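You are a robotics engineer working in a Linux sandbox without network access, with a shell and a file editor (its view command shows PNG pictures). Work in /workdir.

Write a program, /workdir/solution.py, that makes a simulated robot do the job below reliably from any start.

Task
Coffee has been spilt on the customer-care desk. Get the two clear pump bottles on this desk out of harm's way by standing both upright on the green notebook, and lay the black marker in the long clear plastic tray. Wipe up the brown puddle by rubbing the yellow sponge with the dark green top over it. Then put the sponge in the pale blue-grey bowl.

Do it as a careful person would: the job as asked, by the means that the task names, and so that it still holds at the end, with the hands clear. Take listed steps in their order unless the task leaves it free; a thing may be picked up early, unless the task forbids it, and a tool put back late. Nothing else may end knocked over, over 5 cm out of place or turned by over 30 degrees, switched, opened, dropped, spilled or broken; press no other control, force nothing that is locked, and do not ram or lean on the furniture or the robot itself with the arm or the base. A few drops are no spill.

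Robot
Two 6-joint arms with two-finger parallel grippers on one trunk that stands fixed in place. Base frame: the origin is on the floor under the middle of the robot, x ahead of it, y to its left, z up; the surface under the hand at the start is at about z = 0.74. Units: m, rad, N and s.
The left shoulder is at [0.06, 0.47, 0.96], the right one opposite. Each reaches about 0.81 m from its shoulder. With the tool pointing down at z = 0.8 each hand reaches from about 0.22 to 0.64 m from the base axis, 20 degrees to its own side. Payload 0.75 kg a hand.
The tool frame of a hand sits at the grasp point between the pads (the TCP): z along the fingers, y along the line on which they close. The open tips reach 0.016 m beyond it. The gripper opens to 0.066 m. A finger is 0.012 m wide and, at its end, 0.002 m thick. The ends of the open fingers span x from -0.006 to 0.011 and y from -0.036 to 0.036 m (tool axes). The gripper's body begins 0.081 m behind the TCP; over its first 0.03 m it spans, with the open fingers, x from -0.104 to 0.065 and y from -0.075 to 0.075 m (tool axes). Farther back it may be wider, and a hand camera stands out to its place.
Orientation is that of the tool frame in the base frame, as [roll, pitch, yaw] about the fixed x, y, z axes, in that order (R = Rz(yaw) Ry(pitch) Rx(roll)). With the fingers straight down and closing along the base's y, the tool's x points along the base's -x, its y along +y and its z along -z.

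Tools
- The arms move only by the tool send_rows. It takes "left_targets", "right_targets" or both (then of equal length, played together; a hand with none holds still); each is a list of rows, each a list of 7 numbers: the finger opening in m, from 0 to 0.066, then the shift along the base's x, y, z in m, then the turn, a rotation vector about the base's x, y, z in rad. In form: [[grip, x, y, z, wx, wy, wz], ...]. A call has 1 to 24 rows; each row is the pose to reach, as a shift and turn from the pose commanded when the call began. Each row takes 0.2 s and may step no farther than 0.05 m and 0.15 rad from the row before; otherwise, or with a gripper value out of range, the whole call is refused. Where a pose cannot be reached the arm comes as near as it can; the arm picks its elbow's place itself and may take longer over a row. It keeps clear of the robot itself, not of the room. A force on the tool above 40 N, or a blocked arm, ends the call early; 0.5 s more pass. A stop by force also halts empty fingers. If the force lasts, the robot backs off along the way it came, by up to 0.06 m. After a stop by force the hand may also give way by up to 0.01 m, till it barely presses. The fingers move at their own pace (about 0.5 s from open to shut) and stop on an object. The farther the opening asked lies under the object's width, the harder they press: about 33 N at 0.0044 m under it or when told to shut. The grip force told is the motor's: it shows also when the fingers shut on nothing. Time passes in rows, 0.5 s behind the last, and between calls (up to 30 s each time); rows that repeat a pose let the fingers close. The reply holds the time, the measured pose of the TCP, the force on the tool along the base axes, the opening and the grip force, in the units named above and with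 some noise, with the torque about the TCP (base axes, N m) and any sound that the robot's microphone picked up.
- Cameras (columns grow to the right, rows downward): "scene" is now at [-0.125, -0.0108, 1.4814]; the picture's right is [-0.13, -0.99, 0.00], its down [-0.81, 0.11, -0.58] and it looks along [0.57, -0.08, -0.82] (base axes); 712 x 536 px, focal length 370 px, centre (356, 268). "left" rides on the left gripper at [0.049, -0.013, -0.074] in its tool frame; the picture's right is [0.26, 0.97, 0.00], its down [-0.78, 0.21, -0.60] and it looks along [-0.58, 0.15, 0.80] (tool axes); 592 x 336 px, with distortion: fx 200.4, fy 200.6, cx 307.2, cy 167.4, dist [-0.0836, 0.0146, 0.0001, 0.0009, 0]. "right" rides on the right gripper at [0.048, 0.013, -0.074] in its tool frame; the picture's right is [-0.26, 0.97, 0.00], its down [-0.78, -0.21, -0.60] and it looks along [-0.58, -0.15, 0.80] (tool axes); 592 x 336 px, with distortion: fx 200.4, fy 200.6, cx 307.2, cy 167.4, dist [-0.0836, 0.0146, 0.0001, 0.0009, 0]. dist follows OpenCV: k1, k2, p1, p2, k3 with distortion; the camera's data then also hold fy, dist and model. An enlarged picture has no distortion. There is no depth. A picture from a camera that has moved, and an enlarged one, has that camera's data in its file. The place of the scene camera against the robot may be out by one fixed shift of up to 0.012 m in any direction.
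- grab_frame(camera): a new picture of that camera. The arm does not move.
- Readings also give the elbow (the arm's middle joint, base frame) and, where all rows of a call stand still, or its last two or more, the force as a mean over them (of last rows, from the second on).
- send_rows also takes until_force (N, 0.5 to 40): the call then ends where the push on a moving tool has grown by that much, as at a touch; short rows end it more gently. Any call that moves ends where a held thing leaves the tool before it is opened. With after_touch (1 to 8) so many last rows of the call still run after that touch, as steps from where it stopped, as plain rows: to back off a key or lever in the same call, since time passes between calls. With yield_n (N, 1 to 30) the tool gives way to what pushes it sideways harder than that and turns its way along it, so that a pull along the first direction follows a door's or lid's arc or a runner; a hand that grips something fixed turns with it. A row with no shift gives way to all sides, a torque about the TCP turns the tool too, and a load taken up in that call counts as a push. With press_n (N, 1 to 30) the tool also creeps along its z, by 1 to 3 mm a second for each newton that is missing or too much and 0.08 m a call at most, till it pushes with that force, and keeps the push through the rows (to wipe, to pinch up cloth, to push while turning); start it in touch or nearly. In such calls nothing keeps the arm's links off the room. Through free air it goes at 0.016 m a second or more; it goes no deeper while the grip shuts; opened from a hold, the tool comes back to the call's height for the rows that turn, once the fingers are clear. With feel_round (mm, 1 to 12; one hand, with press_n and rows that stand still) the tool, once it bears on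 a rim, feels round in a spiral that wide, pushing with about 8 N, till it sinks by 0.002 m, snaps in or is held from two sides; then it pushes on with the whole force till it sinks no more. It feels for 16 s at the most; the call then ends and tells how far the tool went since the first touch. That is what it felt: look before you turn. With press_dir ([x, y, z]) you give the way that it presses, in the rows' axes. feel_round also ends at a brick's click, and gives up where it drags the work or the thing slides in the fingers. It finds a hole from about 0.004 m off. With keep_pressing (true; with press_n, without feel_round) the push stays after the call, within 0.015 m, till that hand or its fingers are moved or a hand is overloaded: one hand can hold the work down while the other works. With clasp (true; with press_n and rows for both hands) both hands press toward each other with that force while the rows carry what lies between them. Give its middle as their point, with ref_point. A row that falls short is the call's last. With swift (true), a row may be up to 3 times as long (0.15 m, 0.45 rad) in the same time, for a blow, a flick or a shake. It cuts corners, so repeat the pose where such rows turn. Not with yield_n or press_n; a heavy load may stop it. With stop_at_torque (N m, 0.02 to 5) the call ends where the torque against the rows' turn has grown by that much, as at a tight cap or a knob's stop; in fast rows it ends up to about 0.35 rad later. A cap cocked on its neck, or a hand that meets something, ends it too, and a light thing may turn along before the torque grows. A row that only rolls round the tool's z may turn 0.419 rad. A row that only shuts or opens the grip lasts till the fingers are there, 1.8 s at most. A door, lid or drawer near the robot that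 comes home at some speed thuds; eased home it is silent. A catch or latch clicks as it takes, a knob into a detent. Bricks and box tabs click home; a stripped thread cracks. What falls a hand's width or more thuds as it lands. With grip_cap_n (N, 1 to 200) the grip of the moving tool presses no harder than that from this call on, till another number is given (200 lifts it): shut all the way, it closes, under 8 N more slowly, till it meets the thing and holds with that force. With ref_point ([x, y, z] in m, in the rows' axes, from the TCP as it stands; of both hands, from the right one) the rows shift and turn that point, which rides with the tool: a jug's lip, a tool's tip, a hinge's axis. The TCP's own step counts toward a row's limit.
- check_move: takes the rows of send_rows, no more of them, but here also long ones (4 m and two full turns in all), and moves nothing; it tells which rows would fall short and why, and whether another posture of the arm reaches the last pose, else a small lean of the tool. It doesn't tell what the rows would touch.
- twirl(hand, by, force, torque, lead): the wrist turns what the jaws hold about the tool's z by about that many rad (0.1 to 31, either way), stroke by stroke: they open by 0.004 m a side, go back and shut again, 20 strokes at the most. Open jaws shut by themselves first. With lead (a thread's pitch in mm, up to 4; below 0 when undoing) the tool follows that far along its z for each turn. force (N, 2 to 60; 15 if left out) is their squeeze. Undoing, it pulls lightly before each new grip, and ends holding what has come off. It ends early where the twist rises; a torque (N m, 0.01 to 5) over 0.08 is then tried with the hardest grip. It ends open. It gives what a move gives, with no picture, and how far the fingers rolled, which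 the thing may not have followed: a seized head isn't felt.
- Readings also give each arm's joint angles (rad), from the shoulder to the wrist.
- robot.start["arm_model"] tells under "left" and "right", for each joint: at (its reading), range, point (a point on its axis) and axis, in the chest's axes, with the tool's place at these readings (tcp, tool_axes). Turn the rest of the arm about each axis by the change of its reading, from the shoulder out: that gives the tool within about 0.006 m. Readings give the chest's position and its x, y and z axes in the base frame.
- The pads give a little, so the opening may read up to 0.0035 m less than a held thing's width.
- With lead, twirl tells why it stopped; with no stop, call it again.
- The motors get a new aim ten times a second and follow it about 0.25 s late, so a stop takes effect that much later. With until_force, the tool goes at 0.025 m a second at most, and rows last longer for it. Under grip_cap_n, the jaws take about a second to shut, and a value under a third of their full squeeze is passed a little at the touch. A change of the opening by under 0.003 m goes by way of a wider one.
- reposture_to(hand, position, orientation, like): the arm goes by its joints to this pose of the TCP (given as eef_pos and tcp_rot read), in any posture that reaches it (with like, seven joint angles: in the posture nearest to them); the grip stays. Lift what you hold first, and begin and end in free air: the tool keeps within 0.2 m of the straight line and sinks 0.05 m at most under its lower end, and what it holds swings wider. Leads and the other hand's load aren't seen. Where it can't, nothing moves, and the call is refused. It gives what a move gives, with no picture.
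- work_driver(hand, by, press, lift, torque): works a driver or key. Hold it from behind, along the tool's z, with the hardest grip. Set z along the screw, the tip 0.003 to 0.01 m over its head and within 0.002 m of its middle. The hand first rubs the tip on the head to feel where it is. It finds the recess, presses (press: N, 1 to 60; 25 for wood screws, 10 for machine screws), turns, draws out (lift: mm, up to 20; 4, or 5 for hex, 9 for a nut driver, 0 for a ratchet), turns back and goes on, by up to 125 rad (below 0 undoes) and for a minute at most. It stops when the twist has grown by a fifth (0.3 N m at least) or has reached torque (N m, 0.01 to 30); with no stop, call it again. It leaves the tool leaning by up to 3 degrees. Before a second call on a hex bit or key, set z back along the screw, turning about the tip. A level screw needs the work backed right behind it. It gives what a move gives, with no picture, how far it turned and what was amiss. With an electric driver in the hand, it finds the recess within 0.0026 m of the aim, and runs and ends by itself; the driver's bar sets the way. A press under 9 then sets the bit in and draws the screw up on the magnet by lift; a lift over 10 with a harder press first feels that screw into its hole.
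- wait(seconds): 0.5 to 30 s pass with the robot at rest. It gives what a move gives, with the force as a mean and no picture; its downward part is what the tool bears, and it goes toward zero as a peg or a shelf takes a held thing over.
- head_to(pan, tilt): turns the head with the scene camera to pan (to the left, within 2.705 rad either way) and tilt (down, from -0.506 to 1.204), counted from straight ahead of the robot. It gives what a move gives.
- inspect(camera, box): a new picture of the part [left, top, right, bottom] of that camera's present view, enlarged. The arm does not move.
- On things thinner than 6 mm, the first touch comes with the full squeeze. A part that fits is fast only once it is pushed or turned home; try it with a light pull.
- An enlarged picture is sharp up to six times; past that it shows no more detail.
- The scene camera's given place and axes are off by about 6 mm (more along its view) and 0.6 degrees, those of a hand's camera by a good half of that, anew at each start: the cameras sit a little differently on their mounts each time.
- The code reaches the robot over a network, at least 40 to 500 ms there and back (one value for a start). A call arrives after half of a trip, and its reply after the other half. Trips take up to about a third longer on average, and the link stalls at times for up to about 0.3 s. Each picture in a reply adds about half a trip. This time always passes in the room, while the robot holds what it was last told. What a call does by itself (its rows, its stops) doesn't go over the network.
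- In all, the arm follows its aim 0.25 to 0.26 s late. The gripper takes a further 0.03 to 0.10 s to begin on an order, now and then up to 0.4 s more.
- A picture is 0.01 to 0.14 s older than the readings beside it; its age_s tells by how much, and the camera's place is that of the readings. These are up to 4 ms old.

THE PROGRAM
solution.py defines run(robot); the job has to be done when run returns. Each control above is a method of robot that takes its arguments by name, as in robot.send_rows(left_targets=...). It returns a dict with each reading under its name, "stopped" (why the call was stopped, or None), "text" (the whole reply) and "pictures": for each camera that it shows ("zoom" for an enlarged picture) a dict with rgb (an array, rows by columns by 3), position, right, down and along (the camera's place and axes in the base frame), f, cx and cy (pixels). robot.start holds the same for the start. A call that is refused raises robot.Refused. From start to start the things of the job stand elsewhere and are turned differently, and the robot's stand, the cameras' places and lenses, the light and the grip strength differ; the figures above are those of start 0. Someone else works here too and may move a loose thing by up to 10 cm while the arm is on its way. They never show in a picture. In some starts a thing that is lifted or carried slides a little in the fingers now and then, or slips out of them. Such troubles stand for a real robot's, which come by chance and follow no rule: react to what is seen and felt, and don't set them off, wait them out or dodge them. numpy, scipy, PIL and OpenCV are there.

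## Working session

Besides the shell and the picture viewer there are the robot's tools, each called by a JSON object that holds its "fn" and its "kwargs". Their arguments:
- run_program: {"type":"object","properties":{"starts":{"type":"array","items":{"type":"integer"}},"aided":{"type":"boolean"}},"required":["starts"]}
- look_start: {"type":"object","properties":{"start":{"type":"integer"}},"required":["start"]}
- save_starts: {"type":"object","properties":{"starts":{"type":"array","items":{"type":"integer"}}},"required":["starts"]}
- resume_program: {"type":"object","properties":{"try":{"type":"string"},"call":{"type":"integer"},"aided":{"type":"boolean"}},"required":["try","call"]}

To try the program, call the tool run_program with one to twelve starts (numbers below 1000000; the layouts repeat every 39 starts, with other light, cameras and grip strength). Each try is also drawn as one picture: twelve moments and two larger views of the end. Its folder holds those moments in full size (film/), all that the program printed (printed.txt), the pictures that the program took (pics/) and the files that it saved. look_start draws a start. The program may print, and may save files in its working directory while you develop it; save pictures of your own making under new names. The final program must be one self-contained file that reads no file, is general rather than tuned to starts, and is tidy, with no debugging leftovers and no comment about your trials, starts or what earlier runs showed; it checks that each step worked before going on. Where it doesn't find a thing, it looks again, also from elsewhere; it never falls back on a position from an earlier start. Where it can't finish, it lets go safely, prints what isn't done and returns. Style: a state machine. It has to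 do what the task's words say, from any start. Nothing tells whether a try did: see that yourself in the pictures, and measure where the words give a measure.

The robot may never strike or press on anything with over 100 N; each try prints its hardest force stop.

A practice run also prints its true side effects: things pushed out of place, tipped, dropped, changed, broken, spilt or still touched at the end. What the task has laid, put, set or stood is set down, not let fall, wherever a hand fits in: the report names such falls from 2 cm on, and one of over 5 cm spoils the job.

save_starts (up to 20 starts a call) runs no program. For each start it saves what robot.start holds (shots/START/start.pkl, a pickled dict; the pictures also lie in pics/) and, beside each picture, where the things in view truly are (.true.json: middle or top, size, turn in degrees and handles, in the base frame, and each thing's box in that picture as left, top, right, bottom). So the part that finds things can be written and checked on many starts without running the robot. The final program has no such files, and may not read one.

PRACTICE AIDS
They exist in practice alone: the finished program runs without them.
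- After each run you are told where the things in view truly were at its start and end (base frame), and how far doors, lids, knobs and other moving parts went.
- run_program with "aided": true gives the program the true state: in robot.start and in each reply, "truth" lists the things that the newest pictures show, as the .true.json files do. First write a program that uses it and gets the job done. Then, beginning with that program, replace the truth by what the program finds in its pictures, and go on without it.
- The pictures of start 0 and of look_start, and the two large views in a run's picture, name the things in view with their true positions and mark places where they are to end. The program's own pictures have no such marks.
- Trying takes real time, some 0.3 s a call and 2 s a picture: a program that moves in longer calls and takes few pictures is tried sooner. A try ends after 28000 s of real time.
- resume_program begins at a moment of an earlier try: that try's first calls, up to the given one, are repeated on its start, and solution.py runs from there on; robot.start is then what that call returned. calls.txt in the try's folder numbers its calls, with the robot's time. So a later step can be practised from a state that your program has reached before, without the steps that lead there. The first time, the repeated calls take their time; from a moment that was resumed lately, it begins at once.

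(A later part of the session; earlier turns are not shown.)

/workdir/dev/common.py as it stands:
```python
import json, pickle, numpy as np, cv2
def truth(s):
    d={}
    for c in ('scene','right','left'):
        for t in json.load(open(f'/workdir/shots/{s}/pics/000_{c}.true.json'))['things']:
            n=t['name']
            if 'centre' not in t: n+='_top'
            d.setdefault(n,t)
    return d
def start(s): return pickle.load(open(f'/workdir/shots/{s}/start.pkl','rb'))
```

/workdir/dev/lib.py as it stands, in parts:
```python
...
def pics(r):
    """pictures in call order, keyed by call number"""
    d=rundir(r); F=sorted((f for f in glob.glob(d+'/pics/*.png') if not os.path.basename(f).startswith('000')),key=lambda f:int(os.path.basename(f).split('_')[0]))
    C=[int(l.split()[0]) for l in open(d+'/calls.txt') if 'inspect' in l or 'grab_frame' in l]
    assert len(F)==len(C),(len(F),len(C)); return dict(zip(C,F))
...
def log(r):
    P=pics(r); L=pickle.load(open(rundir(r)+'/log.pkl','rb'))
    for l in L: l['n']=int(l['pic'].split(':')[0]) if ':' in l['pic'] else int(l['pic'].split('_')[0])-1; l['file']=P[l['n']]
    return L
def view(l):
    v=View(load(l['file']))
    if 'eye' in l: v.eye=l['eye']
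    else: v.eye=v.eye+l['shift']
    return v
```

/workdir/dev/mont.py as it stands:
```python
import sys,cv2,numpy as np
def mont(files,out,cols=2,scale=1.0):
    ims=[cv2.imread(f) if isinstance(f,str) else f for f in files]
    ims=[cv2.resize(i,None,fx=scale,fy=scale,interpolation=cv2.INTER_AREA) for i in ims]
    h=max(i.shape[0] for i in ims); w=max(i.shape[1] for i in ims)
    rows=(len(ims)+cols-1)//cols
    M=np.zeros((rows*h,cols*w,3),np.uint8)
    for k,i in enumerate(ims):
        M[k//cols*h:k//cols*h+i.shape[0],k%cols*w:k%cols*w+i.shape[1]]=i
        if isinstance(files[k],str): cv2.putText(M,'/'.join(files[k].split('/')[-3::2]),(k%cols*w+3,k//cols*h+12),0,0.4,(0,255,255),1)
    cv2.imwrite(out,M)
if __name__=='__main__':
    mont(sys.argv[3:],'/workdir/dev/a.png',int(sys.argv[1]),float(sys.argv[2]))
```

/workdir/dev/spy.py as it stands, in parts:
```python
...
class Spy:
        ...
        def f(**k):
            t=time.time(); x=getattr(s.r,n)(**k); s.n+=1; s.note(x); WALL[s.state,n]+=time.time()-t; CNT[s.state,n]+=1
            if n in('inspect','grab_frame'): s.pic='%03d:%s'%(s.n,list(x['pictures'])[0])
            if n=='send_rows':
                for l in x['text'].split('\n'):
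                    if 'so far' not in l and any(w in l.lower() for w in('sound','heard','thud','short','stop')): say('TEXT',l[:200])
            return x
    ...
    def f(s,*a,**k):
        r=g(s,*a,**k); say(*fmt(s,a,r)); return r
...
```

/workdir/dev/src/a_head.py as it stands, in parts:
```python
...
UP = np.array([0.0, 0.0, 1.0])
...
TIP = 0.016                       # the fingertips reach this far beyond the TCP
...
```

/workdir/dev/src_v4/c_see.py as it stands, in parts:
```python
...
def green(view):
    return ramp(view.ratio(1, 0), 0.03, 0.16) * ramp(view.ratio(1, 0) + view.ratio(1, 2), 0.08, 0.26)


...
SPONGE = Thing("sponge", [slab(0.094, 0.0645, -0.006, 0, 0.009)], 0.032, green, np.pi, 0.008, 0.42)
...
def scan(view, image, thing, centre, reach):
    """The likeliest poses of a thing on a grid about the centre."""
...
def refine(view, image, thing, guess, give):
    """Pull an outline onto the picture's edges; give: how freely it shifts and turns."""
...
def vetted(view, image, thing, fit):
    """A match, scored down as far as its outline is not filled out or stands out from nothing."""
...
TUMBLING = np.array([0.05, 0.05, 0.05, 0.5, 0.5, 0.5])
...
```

```bash
cd /workdir/dev && cat src/e_plan.py; cat spy.py build.sh probe9.py
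```

```text
# ---------------------------------------------------------------- planning

# Balls (x, y, z, radius) that enclose the hand, in the tool's frame.
FINGER_BALLS = np.array([[0.003, 0.0, 0.012, 0.005], [0.004, 0.004, -0.015, 0.013],
                         [0.004, 0.008, -0.05, 0.022]])
BODY_BALLS = np.array([[0, -0.052, -0.1, 0.03], [0, 0, -0.1, 0.035], [0, 0.052, -0.1, 0.03],
                       [0.046, 0, -0.09, 0.024], [-0.07, 0, -0.115, 0.038],
                       [0, 0, -0.15, 0.04], [0, 0, -0.2, 0.042]])
# Balls that enclose a held thing, from the TCP: x along the heading, z up.
EMPTY = np.zeros((0, 4))
HELD_BOTTLE = np.array([[0, 0, z, 0.037] for z in (-0.145, -0.08, 0.01)])
HELD_MARKER = np.array([[x, 0, -0.011, 0.012] for x in np.linspace(-0.055, 0.055, 7)])
HELD_SPONGE = np.array([[x, y, -0.014, 0.016] for x in (-0.032, 0, 0.032) for y in (-0.017, 0.017)])
PLATE_EDGE = 0.185                # the robot's own base plate overhangs the desk up to here
PLATE = np.array([[PLATE_EDGE - 50, 0, 0.835, 50]])
FAR = 0.572                       # the farthest that a wrist goes from its shoulder with ease
LIFT = 0.67                       # the farthest from its shoulder that a hand lifts a bottle with ease


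def posts(thing, seen):
    """Upright cylinders (x, y, top, radius) that enclose a thing."""
    length, width, top, radius = {"bottle": (0, 0, 0.975, 0.037), "bowl": (0, 0, 0.796, 0.078),
                                  "tray": (0.17, 0, 0.788, 0.032), "sponge": (0.036, 0, 0.772, 0.034),
                                  "marker": (0.1, 0, 0.762, 0.013),
                                  "notebook": (0.19, 0.135, 0.753, 0.014)}[thing.name]
    xs, ys = (np.linspace(-size / 2, size / 2, int(np.ceil(size / 0.025)) + 1) for size in (length, width))
    return np.array([[*(seen.place + seen.axes @ [x, y, 0])[:2], top, radius] for x in xs for y in ys])


def clearance(arm, poses, obstacles, gap, held=EMPTY):
    """The least distance of the hand, its forearm and its load from the obstacles."""
    fingers = FINGER_BALLS + [0, gap / 2, 0, 0]
    hand, balls = np.vstack([fingers, fingers * [1, -1, 1, 1], BODY_BALLS]), []
    for pose in poses:
        wrist = arm.wrist(pose)
        forearm = arm.shoulder + wrist + np.outer([0.06, 0.12], UP * 0.25 - unit(wrist))
        balls += [np.c_[pose.place + hand[:, :3] @ arm.tool(pose).T, hand[:, 3]],
                  np.c_[forearm, [0.035, 0.035]],
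                  np.c_[pose.place + held[:, :3] @ turn(UP * arm.heading(pose)).T, held[:, 3]]]
    balls = np.vstack(balls)[:, None]
    beside = np.linalg.norm(balls[..., :2] - obstacles[:, :2], axis=2) - obstacles[:, 3]
    above = balls[..., 2] - obstacles[:, 2]
    free = np.where((beside > 0) & (above > 0), np.hypot(beside, above), np.maximum(beside, above))
    return (free - balls[..., 3]).min()


def lack(value, wanted, scale):
    """A cost for having less than is wanted."""
    return (np.maximum(wanted - value, 0) / scale) ** 2


def strain(arm, poses, obstacles, gap, held=EMPTY):
    """How awkward these poses are: near obstacles, the ends of the arm's range or an earlier setback."""
    stretches = [arm.stretch(pose) for pose in poses]
    cost = (lack(clearance(arm, poses, obstacles, gap, held), 0.022, 0.008) + lack(min(stretches), 0.16, 0.025)
            + lack(FAR - max(stretches), 0.025, 0.012) + lack(FAR - max(stretches), -0.008, 0.002))
    if poses[0].swing:
        q = np.array([arm.inverse(pose) for pose in poses])
        play = np.minimum(q - arm.limits[0], arm.limits[1] - q)
        cost += lack(abs(q[:, 4]).min(), arm.BENT, 0.08) + lack(play[:, 3:].min(), 0.3, 0.06)
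    return cost + sum(abs(pose.pitch - poses[0].pitch) < 0.09 and apart(pose.place, poses[0].place) < 0.1
                      for pose in arm.setbacks)


def within_reach(arm, pose):
    while arm.stretch(pose) > 0.585 and apart(pose.place, arm.shoulder) > 0.2:
        pose = shifted(pose, -0.002 * level(bearing(pose.place - arm.shoulder)))
    return pose


def route(arm, goal, obstacles, held):
    """The lowest way to a pose that keeps clear of the obstacles."""
    start = arm.pose

    def raised(pose, height):
        return within_reach(arm, pose._replace(place=at(pose.place, max(pose.place[2], height))))

    def room(poses):
        return clearance(arm, poses, obstacles, arm.gap, held)

    ways = [[raised(start, z), raised(goal, z)] for z in (DESK, 0.8, 0.825, 0.85, 0.9, 1.02)]
    enough = min(0.016, room(ways[3]) - 0.002)
    return max(ways, key=lambda way: min(room([way[0], *lined(way, 0.02)]), enough)) + [goal]


def inset(notebook, place):
    """How far inside the notebook's edge a place lies."""
    return (np.array([0.105, 0.0745]) - abs((place - notebook.place) @ notebook.axes)[..., :2]).min(-1)


def carry_way(arm, start, end, obstacles):
    """The cost and the corners of the best level way for a held bottle."""
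    aside = np.cross(UP, level(bearing(end.place - start.place)))
    options = []
    for detour in (0, 0.06, -0.06, 0.12, -0.12, 0.18, -0.18):
        way = [start, start._replace(place=(start.place + end.place) / 2 + aside * detour), end]
        options.append((strain(arm, lined(way, 0.04), obstacles, 0.032, HELD_BOTTLE) + 8 * abs(detour), way))
        if options[-1][0] < 1:
            break
    return min(options, key=lambda option: option[0])


Haul = namedtuple("Haul", "cost arm pitch source spot")


def plan_haul(grips, source, spot, obstacles):
    """The best of these grips (arm, pitch) for taking a bottle by its collar to a spot."""
    options = []
    for arm, pitch in grips:
        ends = [Pose(at(source, 0.915), pitch), Pose(at(spot, 0.925), pitch)]
        ends += [shifted(pose, -0.04 * arm.tool(pose)[:, 2]) for pose in ends]
        cost = (strain(arm, ends, obstacles, OPEN) + ((pitch - np.radians(30)) / 0.3) ** 2
                + lack(LIFT, apart(source, arm.shoulder), 0.035))
        options.append(Haul(cost, arm, pitch, source, spot))
    best = min(options, key=lambda haul: haul.cost)
    start, end = (Pose(at(place, 0.935), best.pitch) for place in (source, spot))
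    return best._replace(cost=best.cost + 0.5 * carry_way(best.arm, start, end, obstacles)[0])


def spot_cost(notebook, spots, worked):
    """Bottles belong well inside the notebook and away from where the hand will work."""
    cost = lack(inset(notebook, spots), 0.06, 0.008) + lack(spots[..., 0] - PLATE_EDGE, 0.06, 0.006)
    for place in worked:
        cost = cost + lack(np.linalg.norm((spots - place)[..., :2], axis=-1), 0.17, 0.02)
    return cost


def with_bottles(obstacles, places):
    return np.vstack([obstacles] + [posts(PUMP, Sighting(place, np.eye(3), 1)) for place in places])


def plan_bottles(arms, waiting, standing, notebook, obstacles, worked, grip=None):
    """The next haul, chosen so that the one after it goes well too; grip: of a bottle in hand."""
    grips = [(arm, pitch) for arm in arms for pitch in np.radians([30, 20, 42, 54, 66])]
    now = [grip] if grip else grips
    grid = np.array([[x, y, 0] for x in np.arange(-5, 6) * 0.012 for y in np.arange(-3, 4) * 0.012])
    spots = notebook.place + grid @ notebook.axes.T
    costs = spot_cost(notebook, spots, worked)
    if len(waiting) == 1:
        costs = costs + lack(np.linalg.norm((spots - standing[0])[:, :2], axis=1), 0.1, 0.008)
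        hauls = [(plan_haul(now, waiting[0], spots[k], with_bottles(obstacles, standing)), costs[k])
                 for k in np.argsort(costs)[:16]]
    else:
        pairs = costs + costs[:, None] + lack(np.linalg.norm(spots - spots[:, None], axis=2), 0.1, 0.008)
        hauls = []
        for i, j in zip(*np.unravel_index(np.argsort(pairs, None)[:30], pairs.shape)):
            for first, second in [waiting] if grip else [waiting, waiting[::-1]]:
                later = plan_haul(grips, second, spots[j], with_bottles(obstacles, [spots[i]]))
                hauls.append((plan_haul(now, first, spots[i], with_bottles(obstacles, [second])),
                              pairs[i, j] + min(later.cost, 40)))
    return min(hauls, key=lambda option: option[0].cost + option[1])[0]


# A part of a job with a gripped thing: where the hand has to be, and how it may face there.
Stage = namedtuple("Stage", "places headings obstacles gap held rolls", defaults=[EMPTY, (0.0,)])


def best_facing(arm, pitch, stage):
    """The cost and the pose, at the stage's first place, of the easiest way to face."""
    options = []
    for heading in stage.headings:
        for roll in stage.rolls:
            poses = [arm.facing(place, pitch, heading, roll) for place in stage.places]
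            cost = strain(arm, poses, stage.obstacles, stage.gap, stage.held)
            options.append((cost + 0.2 * abs(poses[0].swing) + 25 * abs(roll), poses[0]))
    return min(options, key=lambda option: option[0])


def plan_grasp(arms, stages):
    """The arm, and its pose in the first stage, that suit all stages best."""
    options = []
    for arm in arms:
        for lean in np.radians([0, 10, 20, 30]):
            plans = [best_facing(arm, DOWN - lean, stage) for stage in stages]
            options.append((sum(cost for cost, _ in plans) + (lean / 0.25) ** 2, arm, plans[0][1]))
    return min(options, key=lambda option: option[0])


def straddle(arm, top, side):
    """A way down over the sponge: the finger on this side goes first and nudges it under the gap."""
    heading, way = arm.heading(top), []
    for aside, height, lean in [(0.007, 0.01, 0.25), (0.007, -0.008, 0.25), (-0.008, -0.008, 0.25),
                                (-0.012, -0.008, 0.0), (-0.012, -0.02, 0.0)]:
        tip = top.place + side * (OPEN / 2 + aside) * level(heading + np.pi / 2) + UP * height
        place = tip - arm.tool(top._replace(roll=-side * lean)) @ [0.003, side * OPEN / 2, TIP]
        way.append(arm.facing(place, top.pitch, heading, -side * lean))
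    return way


def plan_strokes(arm, middle, wet, obstacles, room):
    """Zigzag strokes that cover the wet points, cut short so as to leave other things this much room."""
    heading = arm.heading(middle)
    axes = turn(UP * heading)
    along, across, _ = ((wet - middle.place) @ axes).T

    def slack(pose):
        return min(clearance(arm, [pose], obstacles, arm.gap, HELD_SPONGE) - room, 0.58 - arm.stretch(pose))

    def nearest_free(place):
        for far in np.arange(0, 0.1, 0.005):
            pose = max((arm.facing(place + far * level(way), middle.pitch, heading) for way in ANY_WAY[::2]), key=slack)
            if slack(pose) > 0:
                return pose
        raise Setback("there is no room to wipe")

    strokes = []
    for lane in np.linspace(across.min(), across.max(), 5):
        covered = along[abs(across - lane) < abs(across - lane).min() + 0.02]
        half = max(np.ptp(covered) / 2 - 0.012, 0.025)
        for end in (covered.min() + covered.max()) / 2 + np.array([half, -half]):
            strokes.append(nearest_free(middle.place + axes @ [end, lane, 0]))
    return [max(strokes, key=lambda pose: min(slack(pose) + room, 0.004))] + strokes


def unswept(arm, strokes, wet):
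    """The wet points that the sponge does not pass over."""
    track = np.array([pose.place for pose in lined(strokes, 0.005)])
    offsets = abs((wet[:, None] - track) @ turn(UP * arm.heading(strokes[0])))
    return wet[(offsets[..., :2] > [0.04, 0.025]).any(2).all(1)]


def both_ways(seen):
    return [seen.heading, seen.heading + np.pi]


ANY_WAY = np.radians(np.arange(0, 360, 15))




# ---- development harness
import pickle, time, traceback
np.set_printoptions(precision=4,suppress=True,linewidth=200)
WALL=Counter(); CNT=Counter(); LOG=[]; OUT=open('out.txt','w',buffering=1); SPY=None
NAMES={'bottle':['front sanitizer bottle pump','back sanitizer bottle pump'],'notebook':['notebook'],'sponge':['sponge'],'marker':['marker'],'tray':['acrylic pen tray'],'bowl':['plastic bowl']}
def say(*a): print(SPY.n,*a,file=OUT)
class Spy:
    def __init__(s,r): s.r=r; s.start=r.start; s.Refused=r.Refused; s.T={}; s.n=0; s.last=r.start; s.note(r.start); s.state=''
    def note(s,x):
        for t in x.get('truth',[]):
            if 'centre' in t:
                o=s.T.get(t['name'])
                k=[k for k in('bottle','marker','sponge','notebook','bowl','tray') if t['name'].endswith(k)]
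                if o and k and np.linalg.norm(np.subtract(o['centre'],t['centre']))>.008 and s.state not in dict(bottle='carry_bottle stand_bottle',marker='lay_marker',sponge='wipe stow_sponge').get(k[0],'').split(): print(s.n,'MOVED',t['name'],o['centre'],t['centre'],t.get('tilt'),file=OUT)
                s.T[t['name']]=t
        if 'left_eef_pos' in x: s.last=x
    def __getattr__(s,n):
        def f(**k):
            t=time.time(); x=getattr(s.r,n)(**k); s.n+=1; s.note(x); WALL[s.state,n]+=time.time()-t; CNT[s.state,n]+=1
            if n in('inspect','grab_frame'): s.pic='%03d:%s'%(s.n,list(x['pictures'])[0])
            if n=='send_rows':
                for l in x['text'].split('\n'):
                    if 'so far' not in l and any(w in l.lower() for w in('sound','heard','thud','short','stop')): say('TEXT',l[:200])
            return x
        return f
def trues(th): return [np.array(SPY.T[n]['handles'][0])-UP*.048 if th is PUMP else np.array(SPY.T[n]['centre']) for n in NAMES[th.name] if n in SPY.T]
def _note(view,thing,centre,reach,kind,F):
    tr=trues(thing)
    LOG.append(dict(pic=view.pic,eye=view.eye,thing=thing.name,centre=centre,reach=reach,kind=kind,T=dict(SPY.T),state=SPY.state,fits=[tuple(f) for f in F]))
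    if SPY.state!='survey' and 'zoom' not in view.pic: say(' see',view.pic,thing.name,*_fits(thing,F))
def _fits(thing,F):
    tr=trues(thing)
    return ['%.2f'%f.score for f in F[:3]]+([F[0].place,'h%.0f'%np.degrees(F[0].heading),'tilt%.1f'%np.degrees(np.arccos(min(1,F[0].axes[2,2])))] if F else [])+([np.round(1000*min((F[0].place-t for t in tr),key=np.linalg.norm))] if F and tr else [])
_search,_close,_vinit=search,close_up,View.__init__
def search(*a): F=_search(*a); _note(*a,'search',F); return F
def close_up(*a): f=_close(*a); _note(*a[:4],'close',[f] if f else []); return f
def _vi(s,*a): _vinit(s,*a); s.pic=SPY.pic
View.__init__=_vi
def _wrap(cls,name,fmt):
    g=getattr(cls,name)
    def f(s,*a,**k):
        r=g(s,*a,**k); say(*fmt(s,a,r)); return r
    f.__name__=name; setattr(cls,name,f)
_wrap(Arm,'go',lambda s,a,r:('  go',s.side[0],a[-1].place,'p%.0f s%.0f'%(np.degrees(a[-1].pitch),np.degrees(a[-1].swing)),'n%d'%len(a),'err',np.round((s.place-a[-1].place)*1000,1),'F',SPY.last[s.side+'_ft_force'],'gap',s.gap,s.squeeze))
_wrap(Eyes,'find',lambda s,a,r:(' find',a[0].name,r,*_fits(a[0],s.known.get(a[0].name,[]))))
_wrap(Arm,'jaws',lambda s,a,r:(' jaws',a[0],'gap',s.gap,s.squeeze))
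_wrap(Arm,'lower',lambda s,a,r:(' lower',r,s.place))
_wrap(Eyes,'agree',lambda s,a,r:(' shift',s.shift))
_wrap(Eyes,'stains',lambda s,a,r:(LOG.append(dict(pic=SPY.pic,thing='stains',wet=a[0],shift=s.shift)) or ' stains',SPY.pic,len(r)))
_uns=unswept
def unswept(*a): r=_uns(*a); say(' unswept',len(r),len(a[2])); return r
_pud=puddle_in
def puddle_in(*a): r=_pud(*a); say(' puddle',a[0].pic,None if r is None else (len(r),r.mean(0))); return r
_wrap(Eyes,'moved',lambda s,a,r:(' moved',a[0].name,r,*_fits(a[0],s.known[a[0].name])))
_wrap(Job,'watch_bottle',lambda s,a,r:(' sag %.4f'%s.sag,s.arm.gap))
_fo=Arm.follow
def _follow(s,path,learn):
    d=dict(thing='move',pic='0:x',n=SPY.n,side=s.side,start=s.inverse(s.pose),path=np.array(path),learn=learn,learnt=s.learnt.copy(),leads=s.leads(path[-1]),load=s.load,state=SPY.state,adrift=s.adrift); MOV.append(d)
    _fo(s,path,learn); d['end']=s.inverse(s.pose); d['q']=s.posture
Arm.follow=_follow; MOV=[]
def _state(name):
    g=getattr(Job,name)
    def f(s):
        SPY.state=name; say('STATE',name,'t=%.0f'%SPY.last['time'],'cpu %.0f'%time.process_time())
        try: return g(s)
        except Exception as e: say('SETBACK',repr(e)); raise
    f.__name__=name; setattr(Job,name,f)
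for n in 'begin survey decide recover give_up finish fetch_bottle carry_bottle stand_bottle fetch_marker lay_marker fetch_sponge wipe stow_sponge shed_sponge'.split(): _state(n)
def run(robot):
    global SPY
    SPY=Spy(robot)
    try: Job(SPY).run()
    finally: pickle.dump(LOG,open('log.pkl','wb')); pickle.dump(MOV,open('mov.pkl','wb')); say('WALL',time.strftime('%H:%M:%S'),'cpu %.0f'%time.process_time(),*['%s/%s %d:%.0fs'%(k[0],k[1][:4],CNT[k],v) for k,v in WALL.items() if v>3])
cd /workdir/dev; cat src/*.py spy.py > ../solution.py; python -m py_compile ../solution.py; rm -rf ../__pycache__

def strad(arm, top, side, L):
    heading, way = arm.heading(top), []
    for aside, height, lean in [(0.007, 0.012, L), (0.007, -0.009, L), (-0.008, -0.009, L),
                                (-0.012, -0.009, 0.0), (-0.012, -0.02, 0.0)]:
        tip = top.place + side * (OPEN / 2 + aside) * level(heading + np.pi / 2) + UP * (height+.009*np.cos(top.pitch))
        place = tip - arm.tool(top._replace(roll=-side * lean)) @ [0.003, side * OPEN / 2, TIP]
        way.append(arm.facing(place, top.pitch, heading, -side * lean))
    return way
def run(robot):
    global SPY
    SPY=Spy(robot); J=Job(SPY); arm=J.arm=min(J.arms,key=lambda a:a.place[2]); arm.anchor()
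    place=at(arm.place,.772); heading=arm.heading(arm.pose); p=arm.pose.pitch
    for side,dz in ((1,0),(1,.004),(1,.007),(1,.010),(1,-.004),(-1,-.004),(-1,.004),(1,-.007),(-1,.007),(-1,-.007),(1,-.010),(-1,-.010),(1,-.013)):
        seen=J.eyes.peer(arm,SPONGE,place,(.024,.024,0)); place=at(seen.place,.772); heading+=wrap(seen.heading-heading,np.pi)
        way=strad(arm,arm.facing(place+UP*dz,p,heading),side,.35); c0=np.array(SPY.T['sponge']['centre']); A=turn(UP*heading)
        arm.settle(way[0]); arm.go(*way[1:3],step=.005,learn=False)
        s=J.eyes.peer(arm,SPONGE,place,(.016,.016,.008),TUMBLING); t=SPY.T['sponge']
        print(side,dz,'seen z %.4f roll %.3f'%(seen.place[2],seen.axes[2,:2]@(seen.axes.T@A[:,1])[:2]),'err',np.round(1000*(arm.place-way[2].place)@A,1),'moved',np.round(1000*(t['centre']-c0)@A),t['top_z'],'| cam',s and (round(s.score,2),np.round(1000*(s.place-seen.place)@A,1),round(np.arccos(s.axes[2,2]),2)))
        arm.go(way[0],arm.facing(place+UP*.035,p,heading),step=.01)
```

```bash
cd /workdir/dev && cat lib.py t28.py; ls ../ ; ls ../runs 2>/dev/null | tail -50 | tr '\n' ' '
```

```text
import glob,pickle,sys,time
for f in sorted(glob.glob('/workdir/dev/src/*.py')): exec(compile(open(f).read(),f,'exec'))
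from common import truth,start
from mont import mont
np.set_printoptions(precision=3,suppress=True,linewidth=200)
NAMES={'bottle':['front sanitizer bottle','back sanitizer bottle'],'notebook':['notebook'],'sponge':['sponge'],'marker':['marker'],'tray':['acrylic pen tray'],'bowl':['plastic bowl']}
def draw(im,v,th,s,col=(255,0,255)):
    p,o=outline(th.parts,(v.eye-s.place)@s.axes,60)
    for u in v.pixels(s.place+p@s.axes.T).T: cv2.circle(im,tuple(int(x) for x in np.round(u)),1,col,-1)
    cv2.putText(im,'%.2f'%s.score,tuple(int(x) for x in v.pixels(s.place)),0,.45,col,1)
import json,os
TH={t.name:t for t in THINGS}
def rundir(r): return sorted(glob.glob(f'/workdir/runs/{r}*'),key=len)[0]
def pics(r):
    """pictures in call order, keyed by call number"""
    d=rundir(r); F=sorted((f for f in glob.glob(d+'/pics/*.png') if not os.path.basename(f).startswith('000')),key=lambda f:int(os.path.basename(f).split('_')[0]))
    C=[int(l.split()[0]) for l in open(d+'/calls.txt') if 'inspect' in l or 'grab_frame' in l]
    assert len(F)==len(C),(len(F),len(C)); return dict(zip(C,F))
def load(f):
    p=json.load(open(f[:-4]+'.json')); p['rgb']=cv2.imread(f)[...,::-1].copy(); return p
def log(r):
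    P=pics(r); L=pickle.load(open(rundir(r)+'/log.pkl','rb'))
    for l in L: l['n']=int(l['pic'].split(':')[0]) if ':' in l['pic'] else int(l['pic'].split('_')[0])-1; l['file']=P[l['n']]
    return L
def view(l):
    v=View(load(l['file']))
    if 'eye' in l: v.eye=l['eye']
    else: v.eye=v.eye+l['shift']
    return v
from lib import *
import re
for r in sorted(sum((glob.glob(f'../runs/{k}_*') for k in sys.argv[1:]),[])):
    t=open(r+'/out.txt').read(); o=[os.path.basename(r)]
    m=re.search(r'STATE fetch_marker(.*?)STATE',t,re.S)
    if not m: continue
    s=m.group(1); z=[float(x) for x in re.findall(r'see \d+:\w+ marker \S+ \[ *\S+ +\S+ +([\d.]+)',s)]
    g=re.findall(r'go (\w) \[ *\S+ +\S+ +([\d.]+) *\] p(\d+).*?err \[ *\S+ +\S+ +([-\d.]+)',s)
    if len(g)<3 or not z: continue
    touch=float(g[-2][1])+float(g[-2][3])/1000
    o+=[g[0][0],'p'+g[0][2],'touch %.1f'%(1000*(touch-.756)),'seen',np.round(1000*(np.array(z)-.749),1),'cam-touch %.1f'%(1000*(z[-1]-.749-touch+.756))]
    m=re.search(r'STATE fetch_sponge(.*?)STATE',t,re.S)
    if m:
        s=m.group(1); z=[float(x) for x in re.findall(r'see \d+:\w+ sponge \S+ \[ *\S+ +\S+ +([\d.]+)',s)]
        o+=['| sponge',re.findall(r'go (\w) .*? (p\d+)',s)[0],np.round(1000*(np.array(z)-.772),1)]
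    L=log(os.path.basename(r)); l=[l for l in L if l.get('kind')=='close' and l['thing']=='marker'][-1]; p=load(l['file'])
    o+=['mount(cam)',np.round(1000*(l['eye']-p['position'])@np.array([p['right'],p['down'],p['along']]).T,1),'f %.0f'%p['f']]
    print(*o)
dev
pics
runs
shots
solution.py
start0
019_start3 020_start26 020_start3 021_start17 021_start2 021_start3 022_start2 022_start3 023_start2 023_start29 023_start4 023_start5 023_start6 023_start7 023_start8 023_start9 024_start8 025_start26 025_start29 025_start32 025_start36 025_start37 025_start4 025_start7 025_start9 026_start26 027_start26 028_start11 028_start12 028_start13 028_start15 028_start16 028_start18 028_start19 028_start21 028_start22 028_start23 029_start15 030_start15 030_start24 030_start25 030_start26 030_start27 030_start28 030_start30 030_start31 030_start34 030_start35 031_start24 032_start24 
```

```bash
cd /workdir/dev && cat > t30.py <<'E'
from lib import *
import re
rows=[]
for r in sorted(sum((glob.glob(f'../runs/{k}_*') for k in sys.argv[1:]),[])):
    b=os.path.basename(r)
    try: L=log(b)
    except Exception as e: print(b,'nolog'); continue
    for l in L:
        if l.get('state')=='shed_sponge' and l.get('kind')=='close':
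            v=view(l); t=l['T']['sponge']; low=l['centre']-UP*.01; tip=low[2]+.042-TIP
            im=green(v); G=scan(v,im,SPONGE,low+UP*.02,(.024,.024,.024))
            F=sorted((refine(v,im,SPONGE,g,TUMBLING) for g in G),key=lambda f:-f.score); Vt=[vetted(v,im,SPONGE,f) for f in F]
            d=lambda f:'%.2f z%+.0f clr%.0f tl%.0f'%(f[2],1000*(f[0][2]-low[2]),1000*(tip-f[0][2]-.032*abs(f[1][2,1])),np.degrees(np.arccos(f[1][2,2])))
            print(b[:3],b[9:],l['n'],'true clr %.0f'%(1000*(tip-t['top_z'])),'| old',*[d(f) for f in l['fits']],'| new',d(F[0]),'| vet',d(max(Vt,key=lambda f:f.score)),'area %.2f'%(im>.5).mean())
E
python t30.py 023 025 028 030
```

```text
023 2 185 true clr 21 | old 0.69 z+6 clr20 tl1 | new 0.69 z+6 clr20 tl1 | vet 0.69 z+6 clr20 tl1 area 0.10
023 5 194 true clr 14 | old 0.82 z+9 clr15 tl4 | new 0.82 z+9 clr15 tl4 | vet 0.82 z+9 clr15 tl4 area 0.12
023 6 169 true clr 15 | old 0.96 z+8 clr18 tl1 | new 0.96 z+8 clr18 tl1 | vet 0.96 z+8 clr18 tl1 area 0.10
023 8 192 true clr 15 | old 0.96 z+8 clr17 tl1 | new 0.96 z+8 clr17 tl1 | vet 0.96 z+8 clr17 tl1 area 0.09
025 29 161 true clr 15 | old 0.72 z+8 clr16 tl3 | new 0.72 z+8 clr16 tl3 | vet 0.72 z+8 clr16 tl3 area 0.11
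025 32 185 true clr 13 | old 0.73 z+8 clr16 tl5 | new 0.74 z+8 clr16 tl5 | vet 0.74 z+8 clr16 tl5 area 0.10
025 36 169 true clr 16 | old 0.96 z+9 clr15 tl5 | new 0.96 z+9 clr15 tl5 | vet 0.96 z+9 clr15 tl5 area 0.08
025 37 159 true clr 14 | old 0.78 z+7 clr17 tl4 | new 0.78 z+7 clr17 tl3 | vet 0.78 z+7 clr17 tl3 area 0.11
025 4 232 true clr 47 | old 0.90 z-27 clr51 tl4 | new 0.90 z-27 clr51 tl4 | vet 0.90 z-27 clr51 tl4 area 0.05
025 7 169 true clr 14 | old 0.69 z+10 clr13 tl7 | new 0.69 z+10 clr13 tl7 | vet 0.69 z+10 clr13 tl7 area 0.11
025 9 169 true clr 15 | old 0.90 z+9 clr17 tl1 | new 0.90 z+9 clr17 tl1 | vet 0.90 z+9 clr17 tl1 area 0.10
028 11 167 true clr -3 | old 0.96 z+17 clr-2 tl19 | new 0.96 z+17 clr-2 tl19 | vet 0.96 z+17 clr-2 tl19 area 0.11
028 11 170 true clr 13 | old 0.92 z+10 clr16 tl1 | new 0.92 z+10 clr16 tl1 | vet 0.92 z+10 clr16 tl1 area 0.10
028 12 166 true clr -3 | old 0.90 z+16 clr0 tl18 | new 0.90 z+16 clr0 tl18 | vet 0.90 z+16 clr0 tl18 area 0.11
028 12 169 true clr 12 | old 0.87 z+9 clr17 tl1 | new 0.87 z+9 clr17 tl1 | vet 0.87 z+9 clr17 tl1 area 0.10
028 13 174 true clr 11 | old 0.96 z+14 clr11 tl2 | new 0.96 z+14 clr11 tl2 | vet 0.96 z+14 clr11 tl2 area 0.10
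028 16 173 true clr -8 | old 0.90 z+22 clr-1 tl12 | new 0.90 z+22 clr-1 tl12 | vet 0.90 z+22 clr-1 tl12 area 0.11
028 16 176 true clr -8 | old 0.95 z+29 clr-4 tl6 | new 0.95 z+29 clr-4 tl5 | vet 0.95 z+29 clr-4 tl5 area 0.13
028 16 179 true clr -1 | old 0.94 z+19 clr1 tl12 | new 0.94 z+19 clr1 tl11 | vet 0.94 z+19 clr1 tl11 area 0.11
028 16 182 true clr -2 | old 0.94 z+19 clr-0 tl13 | new 0.94 z+19 clr0 tl12 | vet 0.94 z+19 clr0 tl12 area 0.11
028 16 185 true clr 11 | old 0.94 z+14 clr12 tl2 | new 0.94 z+14 clr12 tl1 | vet 0.94 z+14 clr12 tl1 area 0.10
028 18 170 true clr -8 | old 0.95 z+28 clr-3 tl1 | new 0.95 z+28 clr-3 tl1 | vet 0.95 z+28 clr-3 tl1 area 0.11
028 18 173 true clr 17 | old 0.96 z+5 clr19 tl3 | new 0.96 z+5 clr19 tl4 | vet 0.96 z+5 clr19 tl4 area 0.09
028 19 195 true clr -6 | old 0.96 z+25 clr1 tl5 | new 0.96 z+25 clr1 tl5 | vet 0.96 z+25 clr1 tl5 area 0.12
028 19 198 true clr 6 | old 0.95 z+13 clr13 tl6 | new 0.95 z+13 clr13 tl6 | vet 0.95 z+13 clr13 tl6 area 0.09
028 21 165 true clr -1 | old 0.95 z+19 clr0 tl12 | new 0.95 z+19 clr0 tl12 | vet 0.95 z+19 clr0 tl12 area 0.10
028 21 168 true clr 10 | old 0.96 z+14 clr11 tl1 | new 0.96 z+14 clr11 tl1 | vet 0.96 z+14 clr11 tl1 area 0.10
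028 22 177 true clr 18 | old 0.94 z+7 clr19 tl2 | new 0.94 z+7 clr19 tl2 | vet 0.94 z+7 clr19 tl2 area 0.09
028 23 167 true clr 16 | old 0.96 z+8 clr18 tl1 | new 0.96 z+8 clr18 tl1 | vet 0.96 z+8 clr18 tl1 area 0.10
030 15 192 true clr 14 | old 0.94 z+10 clr16 tl1 | new 0.94 z+10 clr16 tl1 | vet 0.94 z+10 clr16 tl1 area 0.09
030 25 169 true clr 11 | old 0.78 z+11 clr14 tl2 | new 0.78 z+11 clr15 tl2 | vet 0.78 z+11 clr15 tl2 area 0.11
030 26 172 true clr 20 | old 0.54 z+3 clr23 tl0 | new 0.54 z+3 clr23 tl0 | vet 0.54 z+3 clr23 tl0 area 0.09
030 27 179 true clr 10 | old 0.85 z+10 clr16 tl3 | new 0.85 z+10 clr16 tl3 | vet 0.85 z+10 clr16 tl3 area 0.10
030 28 176 true clr 16 | old 0.77 z+9 clr16 tl3 | new 0.77 z+9 clr16 tl3 | vet 0.77 z+9 clr16 tl3 area 0.12
030 30 187 true clr 18 | old 0.88 z+7 clr18 tl2 | new 0.88 z+7 clr18 tl2 | vet 0.88 z+7 clr18 tl2 area 0.10
030 31 174 true clr 1 | old 0.95 z+18 clr-0 tl16 | new 0.95 z+18 clr-0 tl15 | vet 0.95 z+18 clr-0 tl15 area 0.11
030 31 177 true clr -39 | old 0.49 z-1 clr21 tl13 | new 0.51 z+25 clr-8 tl15 | vet 0.30 z-4 clr23 tl15 area 0.05
030 34 172 true clr -35 | old 0.75 z+33 clr-14 tl14 | new 0.76 z+33 clr-14 tl14 | vet 0.76 z+33 clr-14 tl14 area 0.13
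030 34 175 true clr 13 | old 0.58 z+5 clr19 tl4 | new 0.58 z+5 clr19 tl4 | vet 0.58 z+5 clr19 tl4 area 0.10
030 35 176 true clr 15 | old 0.95 z+7 clr19 tl1 | new 0.95 z+7 clr19 tl2 | vet 0.95 z+7 clr19 tl2 area 0.09
```

```bash
cd /workdir/dev && cat pv.py mont.py && cat > t31.py <<'E'
from lib import *
ims=[]
for r,n in [('030_start31',174),('030_start31',177),('030_start34',172),('030_start34',175),('028_start16',176),('028_start11',167)]:
    im=cv2.imread(pics(r)[n]); cv2.putText(im,f'{r} {n}',(5,20),0,.6,(0,0,255),2); ims.append(im)
cv2.imwrite('a.png',np.vstack([np.hstack(ims[i:i+2]) for i in (0,2,4)]))
E
python t31.py; grep -n -A14 'STATE stow_sponge' ../runs/030_start31/out.txt | cut -c1-170 | tail -12;  grep -A16 'STATE shed_sponge' ../runs/030_start31/out.txt | cut -c1-190
```

```text
from lib import *
P=pics(sys.argv[1]); ims=[]
for n in sys.argv[4:]:
    im=cv2.imread(P[int(n)]); cv2.putText(im,n,(5,25),0,.9,(0,255,255),2); ims.append(im)
mont(ims,'a.png',int(sys.argv[2]),float(sys.argv[3]))
import sys,cv2,numpy as np
def mont(files,out,cols=2,scale=1.0):
    ims=[cv2.imread(f) if isinstance(f,str) else f for f in files]
    ims=[cv2.resize(i,None,fx=scale,fy=scale,interpolation=cv2.INTER_AREA) for i in ims]
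    h=max(i.shape[0] for i in ims); w=max(i.shape[1] for i in ims)
    rows=(len(ims)+cols-1)//cols
    M=np.zeros((rows*h,cols*w,3),np.uint8)
    for k,i in enumerate(ims):
        M[k//cols*h:k//cols*h+i.shape[0],k%cols*w:k%cols*w+i.shape[1]]=i
        if isinstance(files[k],str): cv2.putText(M,'/'.join(files[k].split('/')[-3::2]),(k%cols*w+3,k//cols*h+12),0,0.4,(0,255,255),1)
    cv2.imwrite(out,M)
if __name__=='__main__':
    mont(sys.argv[3:],'/workdir/dev/a.png',int(sys.argv[1]),float(sys.argv[2]))
217-162  moved bowl 0.0 0.43 [ 0.3274 -0.2027  0.796 ] h-25 tilt0.0 [-5. -4. 28.]
218-163  stains 163:zoom 0
219-164   go r [ 0.3274 -0.2027  0.7816] p90 s0 n1 err [-1.5 -1.4 -0.2] F [-0.5, -3.4, -0.8] gap 0.0474 5.6
220-165   go r [ 0.3274 -0.2027  0.7766] p90 s0 n1 err [-0.9 -0.8  0.1] F [-5.5, -6.8, -1.5] gap 0.0474 5.0
221-166   go r [ 0.3274 -0.2027  0.7716] p90 s0 n1 err [-0.6  0.1 -0.8] F [-5.0, -6.7, -1.1] gap 0.0474 5.3
222-167   go r [ 0.3274 -0.2027  0.7666] p90 s0 n1 err [0.3 1.2 1.1] F [5.6, 4.3, 0.9] gap 0.0477 4.8
223-168   go r [ 0.3274 -0.2027  0.7616] p90 s0 n1 err [0.5 1.3 2.3] F [5.6, 5.2, 3.4] gap 0.0477 5.5
224-169   go r [ 0.3274 -0.2027  0.7566] p90 s0 n1 err [0.8 1.7 6. ] F [-2.6, -2.8, 6.8] gap 0.0477 5.4
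225-170   go r [ 0.3282 -0.201   0.7626] p90 s0 n1 err [0.2 0.1 0.2] F [1.7, 3.1, 0.6] gap 0.0477 5.4
226-170  lower True [ 0.3284 -0.2009  0.7628]
227-170 STATE shed_sponge t=327 cpu 52
228-171  jaws 0.066 gap 0.0655 0.0
170 STATE shed_sponge t=327 cpu 52
171  jaws 0.066 gap 0.0655 0.0
173   go r [ 0.3284 -0.2009  0.8048] p89 s0 n7 err [-0.9 -0.7 -0.5] F [3.3, 1.5, -4.9] gap 0.0655 0.0
174  see 174:right sponge 0.95 [ 0.3273 -0.2017  0.7805] h43 tilt15.5 [-1. -3. 15.]
176 MOVED sponge [0.329, -0.199, 0.761] [0.331, -0.198, 0.787] None
176   go r [ 0.3284 -0.2009  0.8048] p89 s0 n7 err [-1.   0.8 -0.3] F [-0.2, -1.0, -3.1] gap 0.0659 0.6
177  see 177:right sponge 0.49 [ 0.3498 -0.2036  0.7614] h133 tilt12.7 [ 19.  -6. -26.]
178 MOVED sponge [0.331, -0.198, 0.787] [0.333, -0.2, 0.824] None
178   go r [ 0.3284 -0.2009  0.8428] p89 s0 n1 err [-0.7  0.  -1.2] F [1.8, 1.7, -1.9] gap 0.0659 0.3
178 STATE survey t=351 cpu 52
179 MOVED sponge [0.333, -0.2, 0.824] [0.327, -0.206, 0.763] None
179   go r [ 0.33 -0.52  1.08] p90 s0 n3 err [-1.4  1.  -0.9] F [-3.3, 0.1, -4.9] gap 0.0655 0.1
181  find bottle True 0.82 0.54 [0.3966 0.2657 0.91  ] h25 tilt0.0 [ 14.  11. -16.]
181  find notebook True 0.57 [0.3829 0.2018 0.752 ] h70 tilt0.0 [-3.  1.  6.]
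181  find marker True 0.79 [ 0.3948 -0.388   0.749 ] h-172 tilt0.0 [-9. -9. -4.]
181  find tray True 0.98 [ 0.3993 -0.3878  0.788 ] h-0 tilt0.0 [ -5. -10.  24.]
181  find sponge True 0.95 [ 0.3264 -0.2107  0.772 ] h55 tilt0.0 [-1. -5.  9.]
```

View /workdir/dev/a.png

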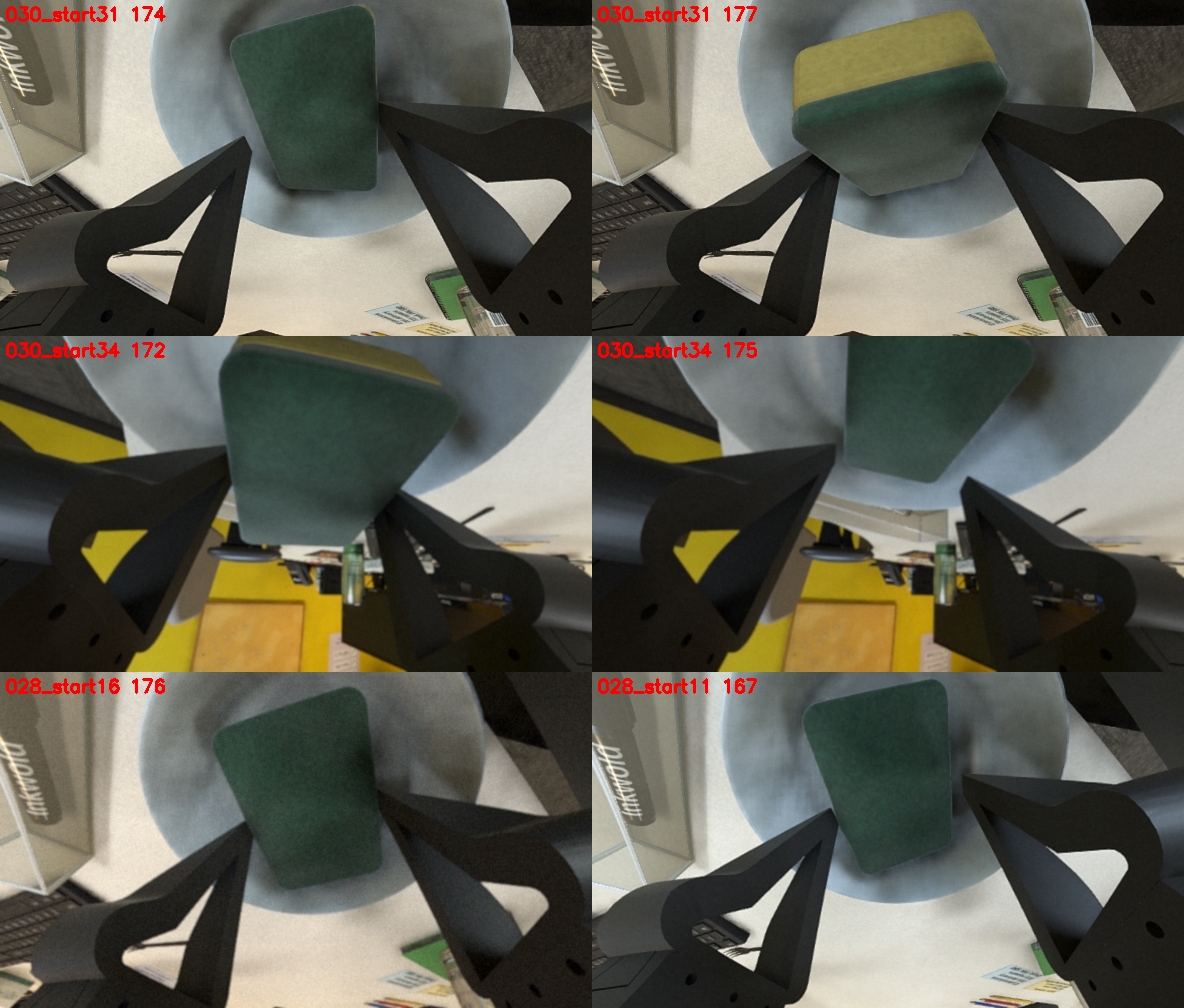

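```bash
cd /workdir/dev && grep -l -i sponge probe*.py; for f in probe6.py probe7.py; do echo "== $f"; cut -c1-220 $f | head -40; done; for r in 030_start31 030_start34 028_start16 028_start11 028_start19 028_start18; do grep 'STATE shed' ../runs/$r/out.txt; done; python -c "
from lib import *
T=truth(0)
print([t for t in (T.values() if isinstance(T,dict) else T) if 'bowl' in t['name'] or 'sponge' in t['name'] or 'desk' in t['name']])"
```

```text
probe1.py
probe2.py
probe3.py
probe4.py
probe5.py
probe7.py
probe9.py
== probe6.py

def run(robot):
    a=Arm(robot,'left'); a.grip=0.; q0=a.inverse(a.pose); L=a.leads(q0).mean(0); out=open('out.txt','w',buffering=1)
    class S:
        def send_rows(s,**k): s.r=robot.send_rows(**k); return s.r
    a.robot=S()
    def step(d,n=1):
        q=q0+L+np.array([0,d[0],d[1],0,d[2],0]); a.play([a.forward(q)]*n); m=a.inverse(a.pose); r=a.robot.r; F=np.array(r['left_ft_force']); T=np.array(r['left_wrist_torque'])
        ax=np.cross(UP,level(m[0])); tq=lambda p:-(np.cross(a.place-p,F)+T)@ax
        print(d,n,'moved',np.round((m-q0)[[1,2,4]]*1e3),'lag',np.round((q-m)[[1,2,4]]*1e3),'tau %.1f %.1f %.1f'%(tq(a.shoulder),tq(np.array(r['left_elbow'])),tq(a.shoulder+a.wrist(a.pose))),'F',F,'z',a.place[2],file=out)
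    try:
        for k in range(1,11): step((-k/100,-.012,-.006))
        for k in range(2): step((-.1,-.012,-.006),5)
        for k in range(9,0,-1): step((-k/100,-.012,-.006))
    except Setback as e: print(e,file=out)
== probe7.py

_go=Arm.go
def go(s,*p,**k):
    if len(p)==4 and k.get('step')==.005:
        for q in p:
            _go(s,q,**k); v=JOB.eyes.hand_view(s); t=SPY.T['sponge']; A=turn(UP*s.heading(s.pose))
            say('STAGE','tips',*[np.round(1000*(s.place+s.axes@[.003,y,TIP]-t['centre'])@A) for y in(-.033,.033)],t['centre'],t['top_z'],'q',s.posture)
    else: _go(s,*p,**k)
Arm.go=go
_ji=Job.__init__
def ji(s,r):
    global JOB
    JOB=s; _ji(s,r)
Job.__init__=ji; Job.wipe=lambda s:None
170 STATE shed_sponge t=327 cpu 52
168 STATE shed_sponge t=305 cpu 52
169 STATE shed_sponge t=313 cpu 58
163 STATE shed_sponge t=309 cpu 59
191 STATE shed_sponge t=374 cpu 61
166 STATE shed_sponge t=317 cpu 57
[{'name': 'sponge', 'centre': [0.285, -0.076, 0.756], 'corners': [[0.322, -0.115, 0.757], [0.335, -0.056, 0.743], [0.247, -0.038, 0.743], [0.235, -0.096, 0.743]], 'top_z': 0.772, 'box': [342, 275, 374, 319]}, {'name': 'plastic bowl', 'centre': [0.342, -0.224, 0.768], 'size': [0.156, 0.152, 0.056], 'yaw': -165.0, 'tilt': 0, 'foot_top_z': [0.74, 0.796], 'box': [385, 233, 454, 294]}]
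```

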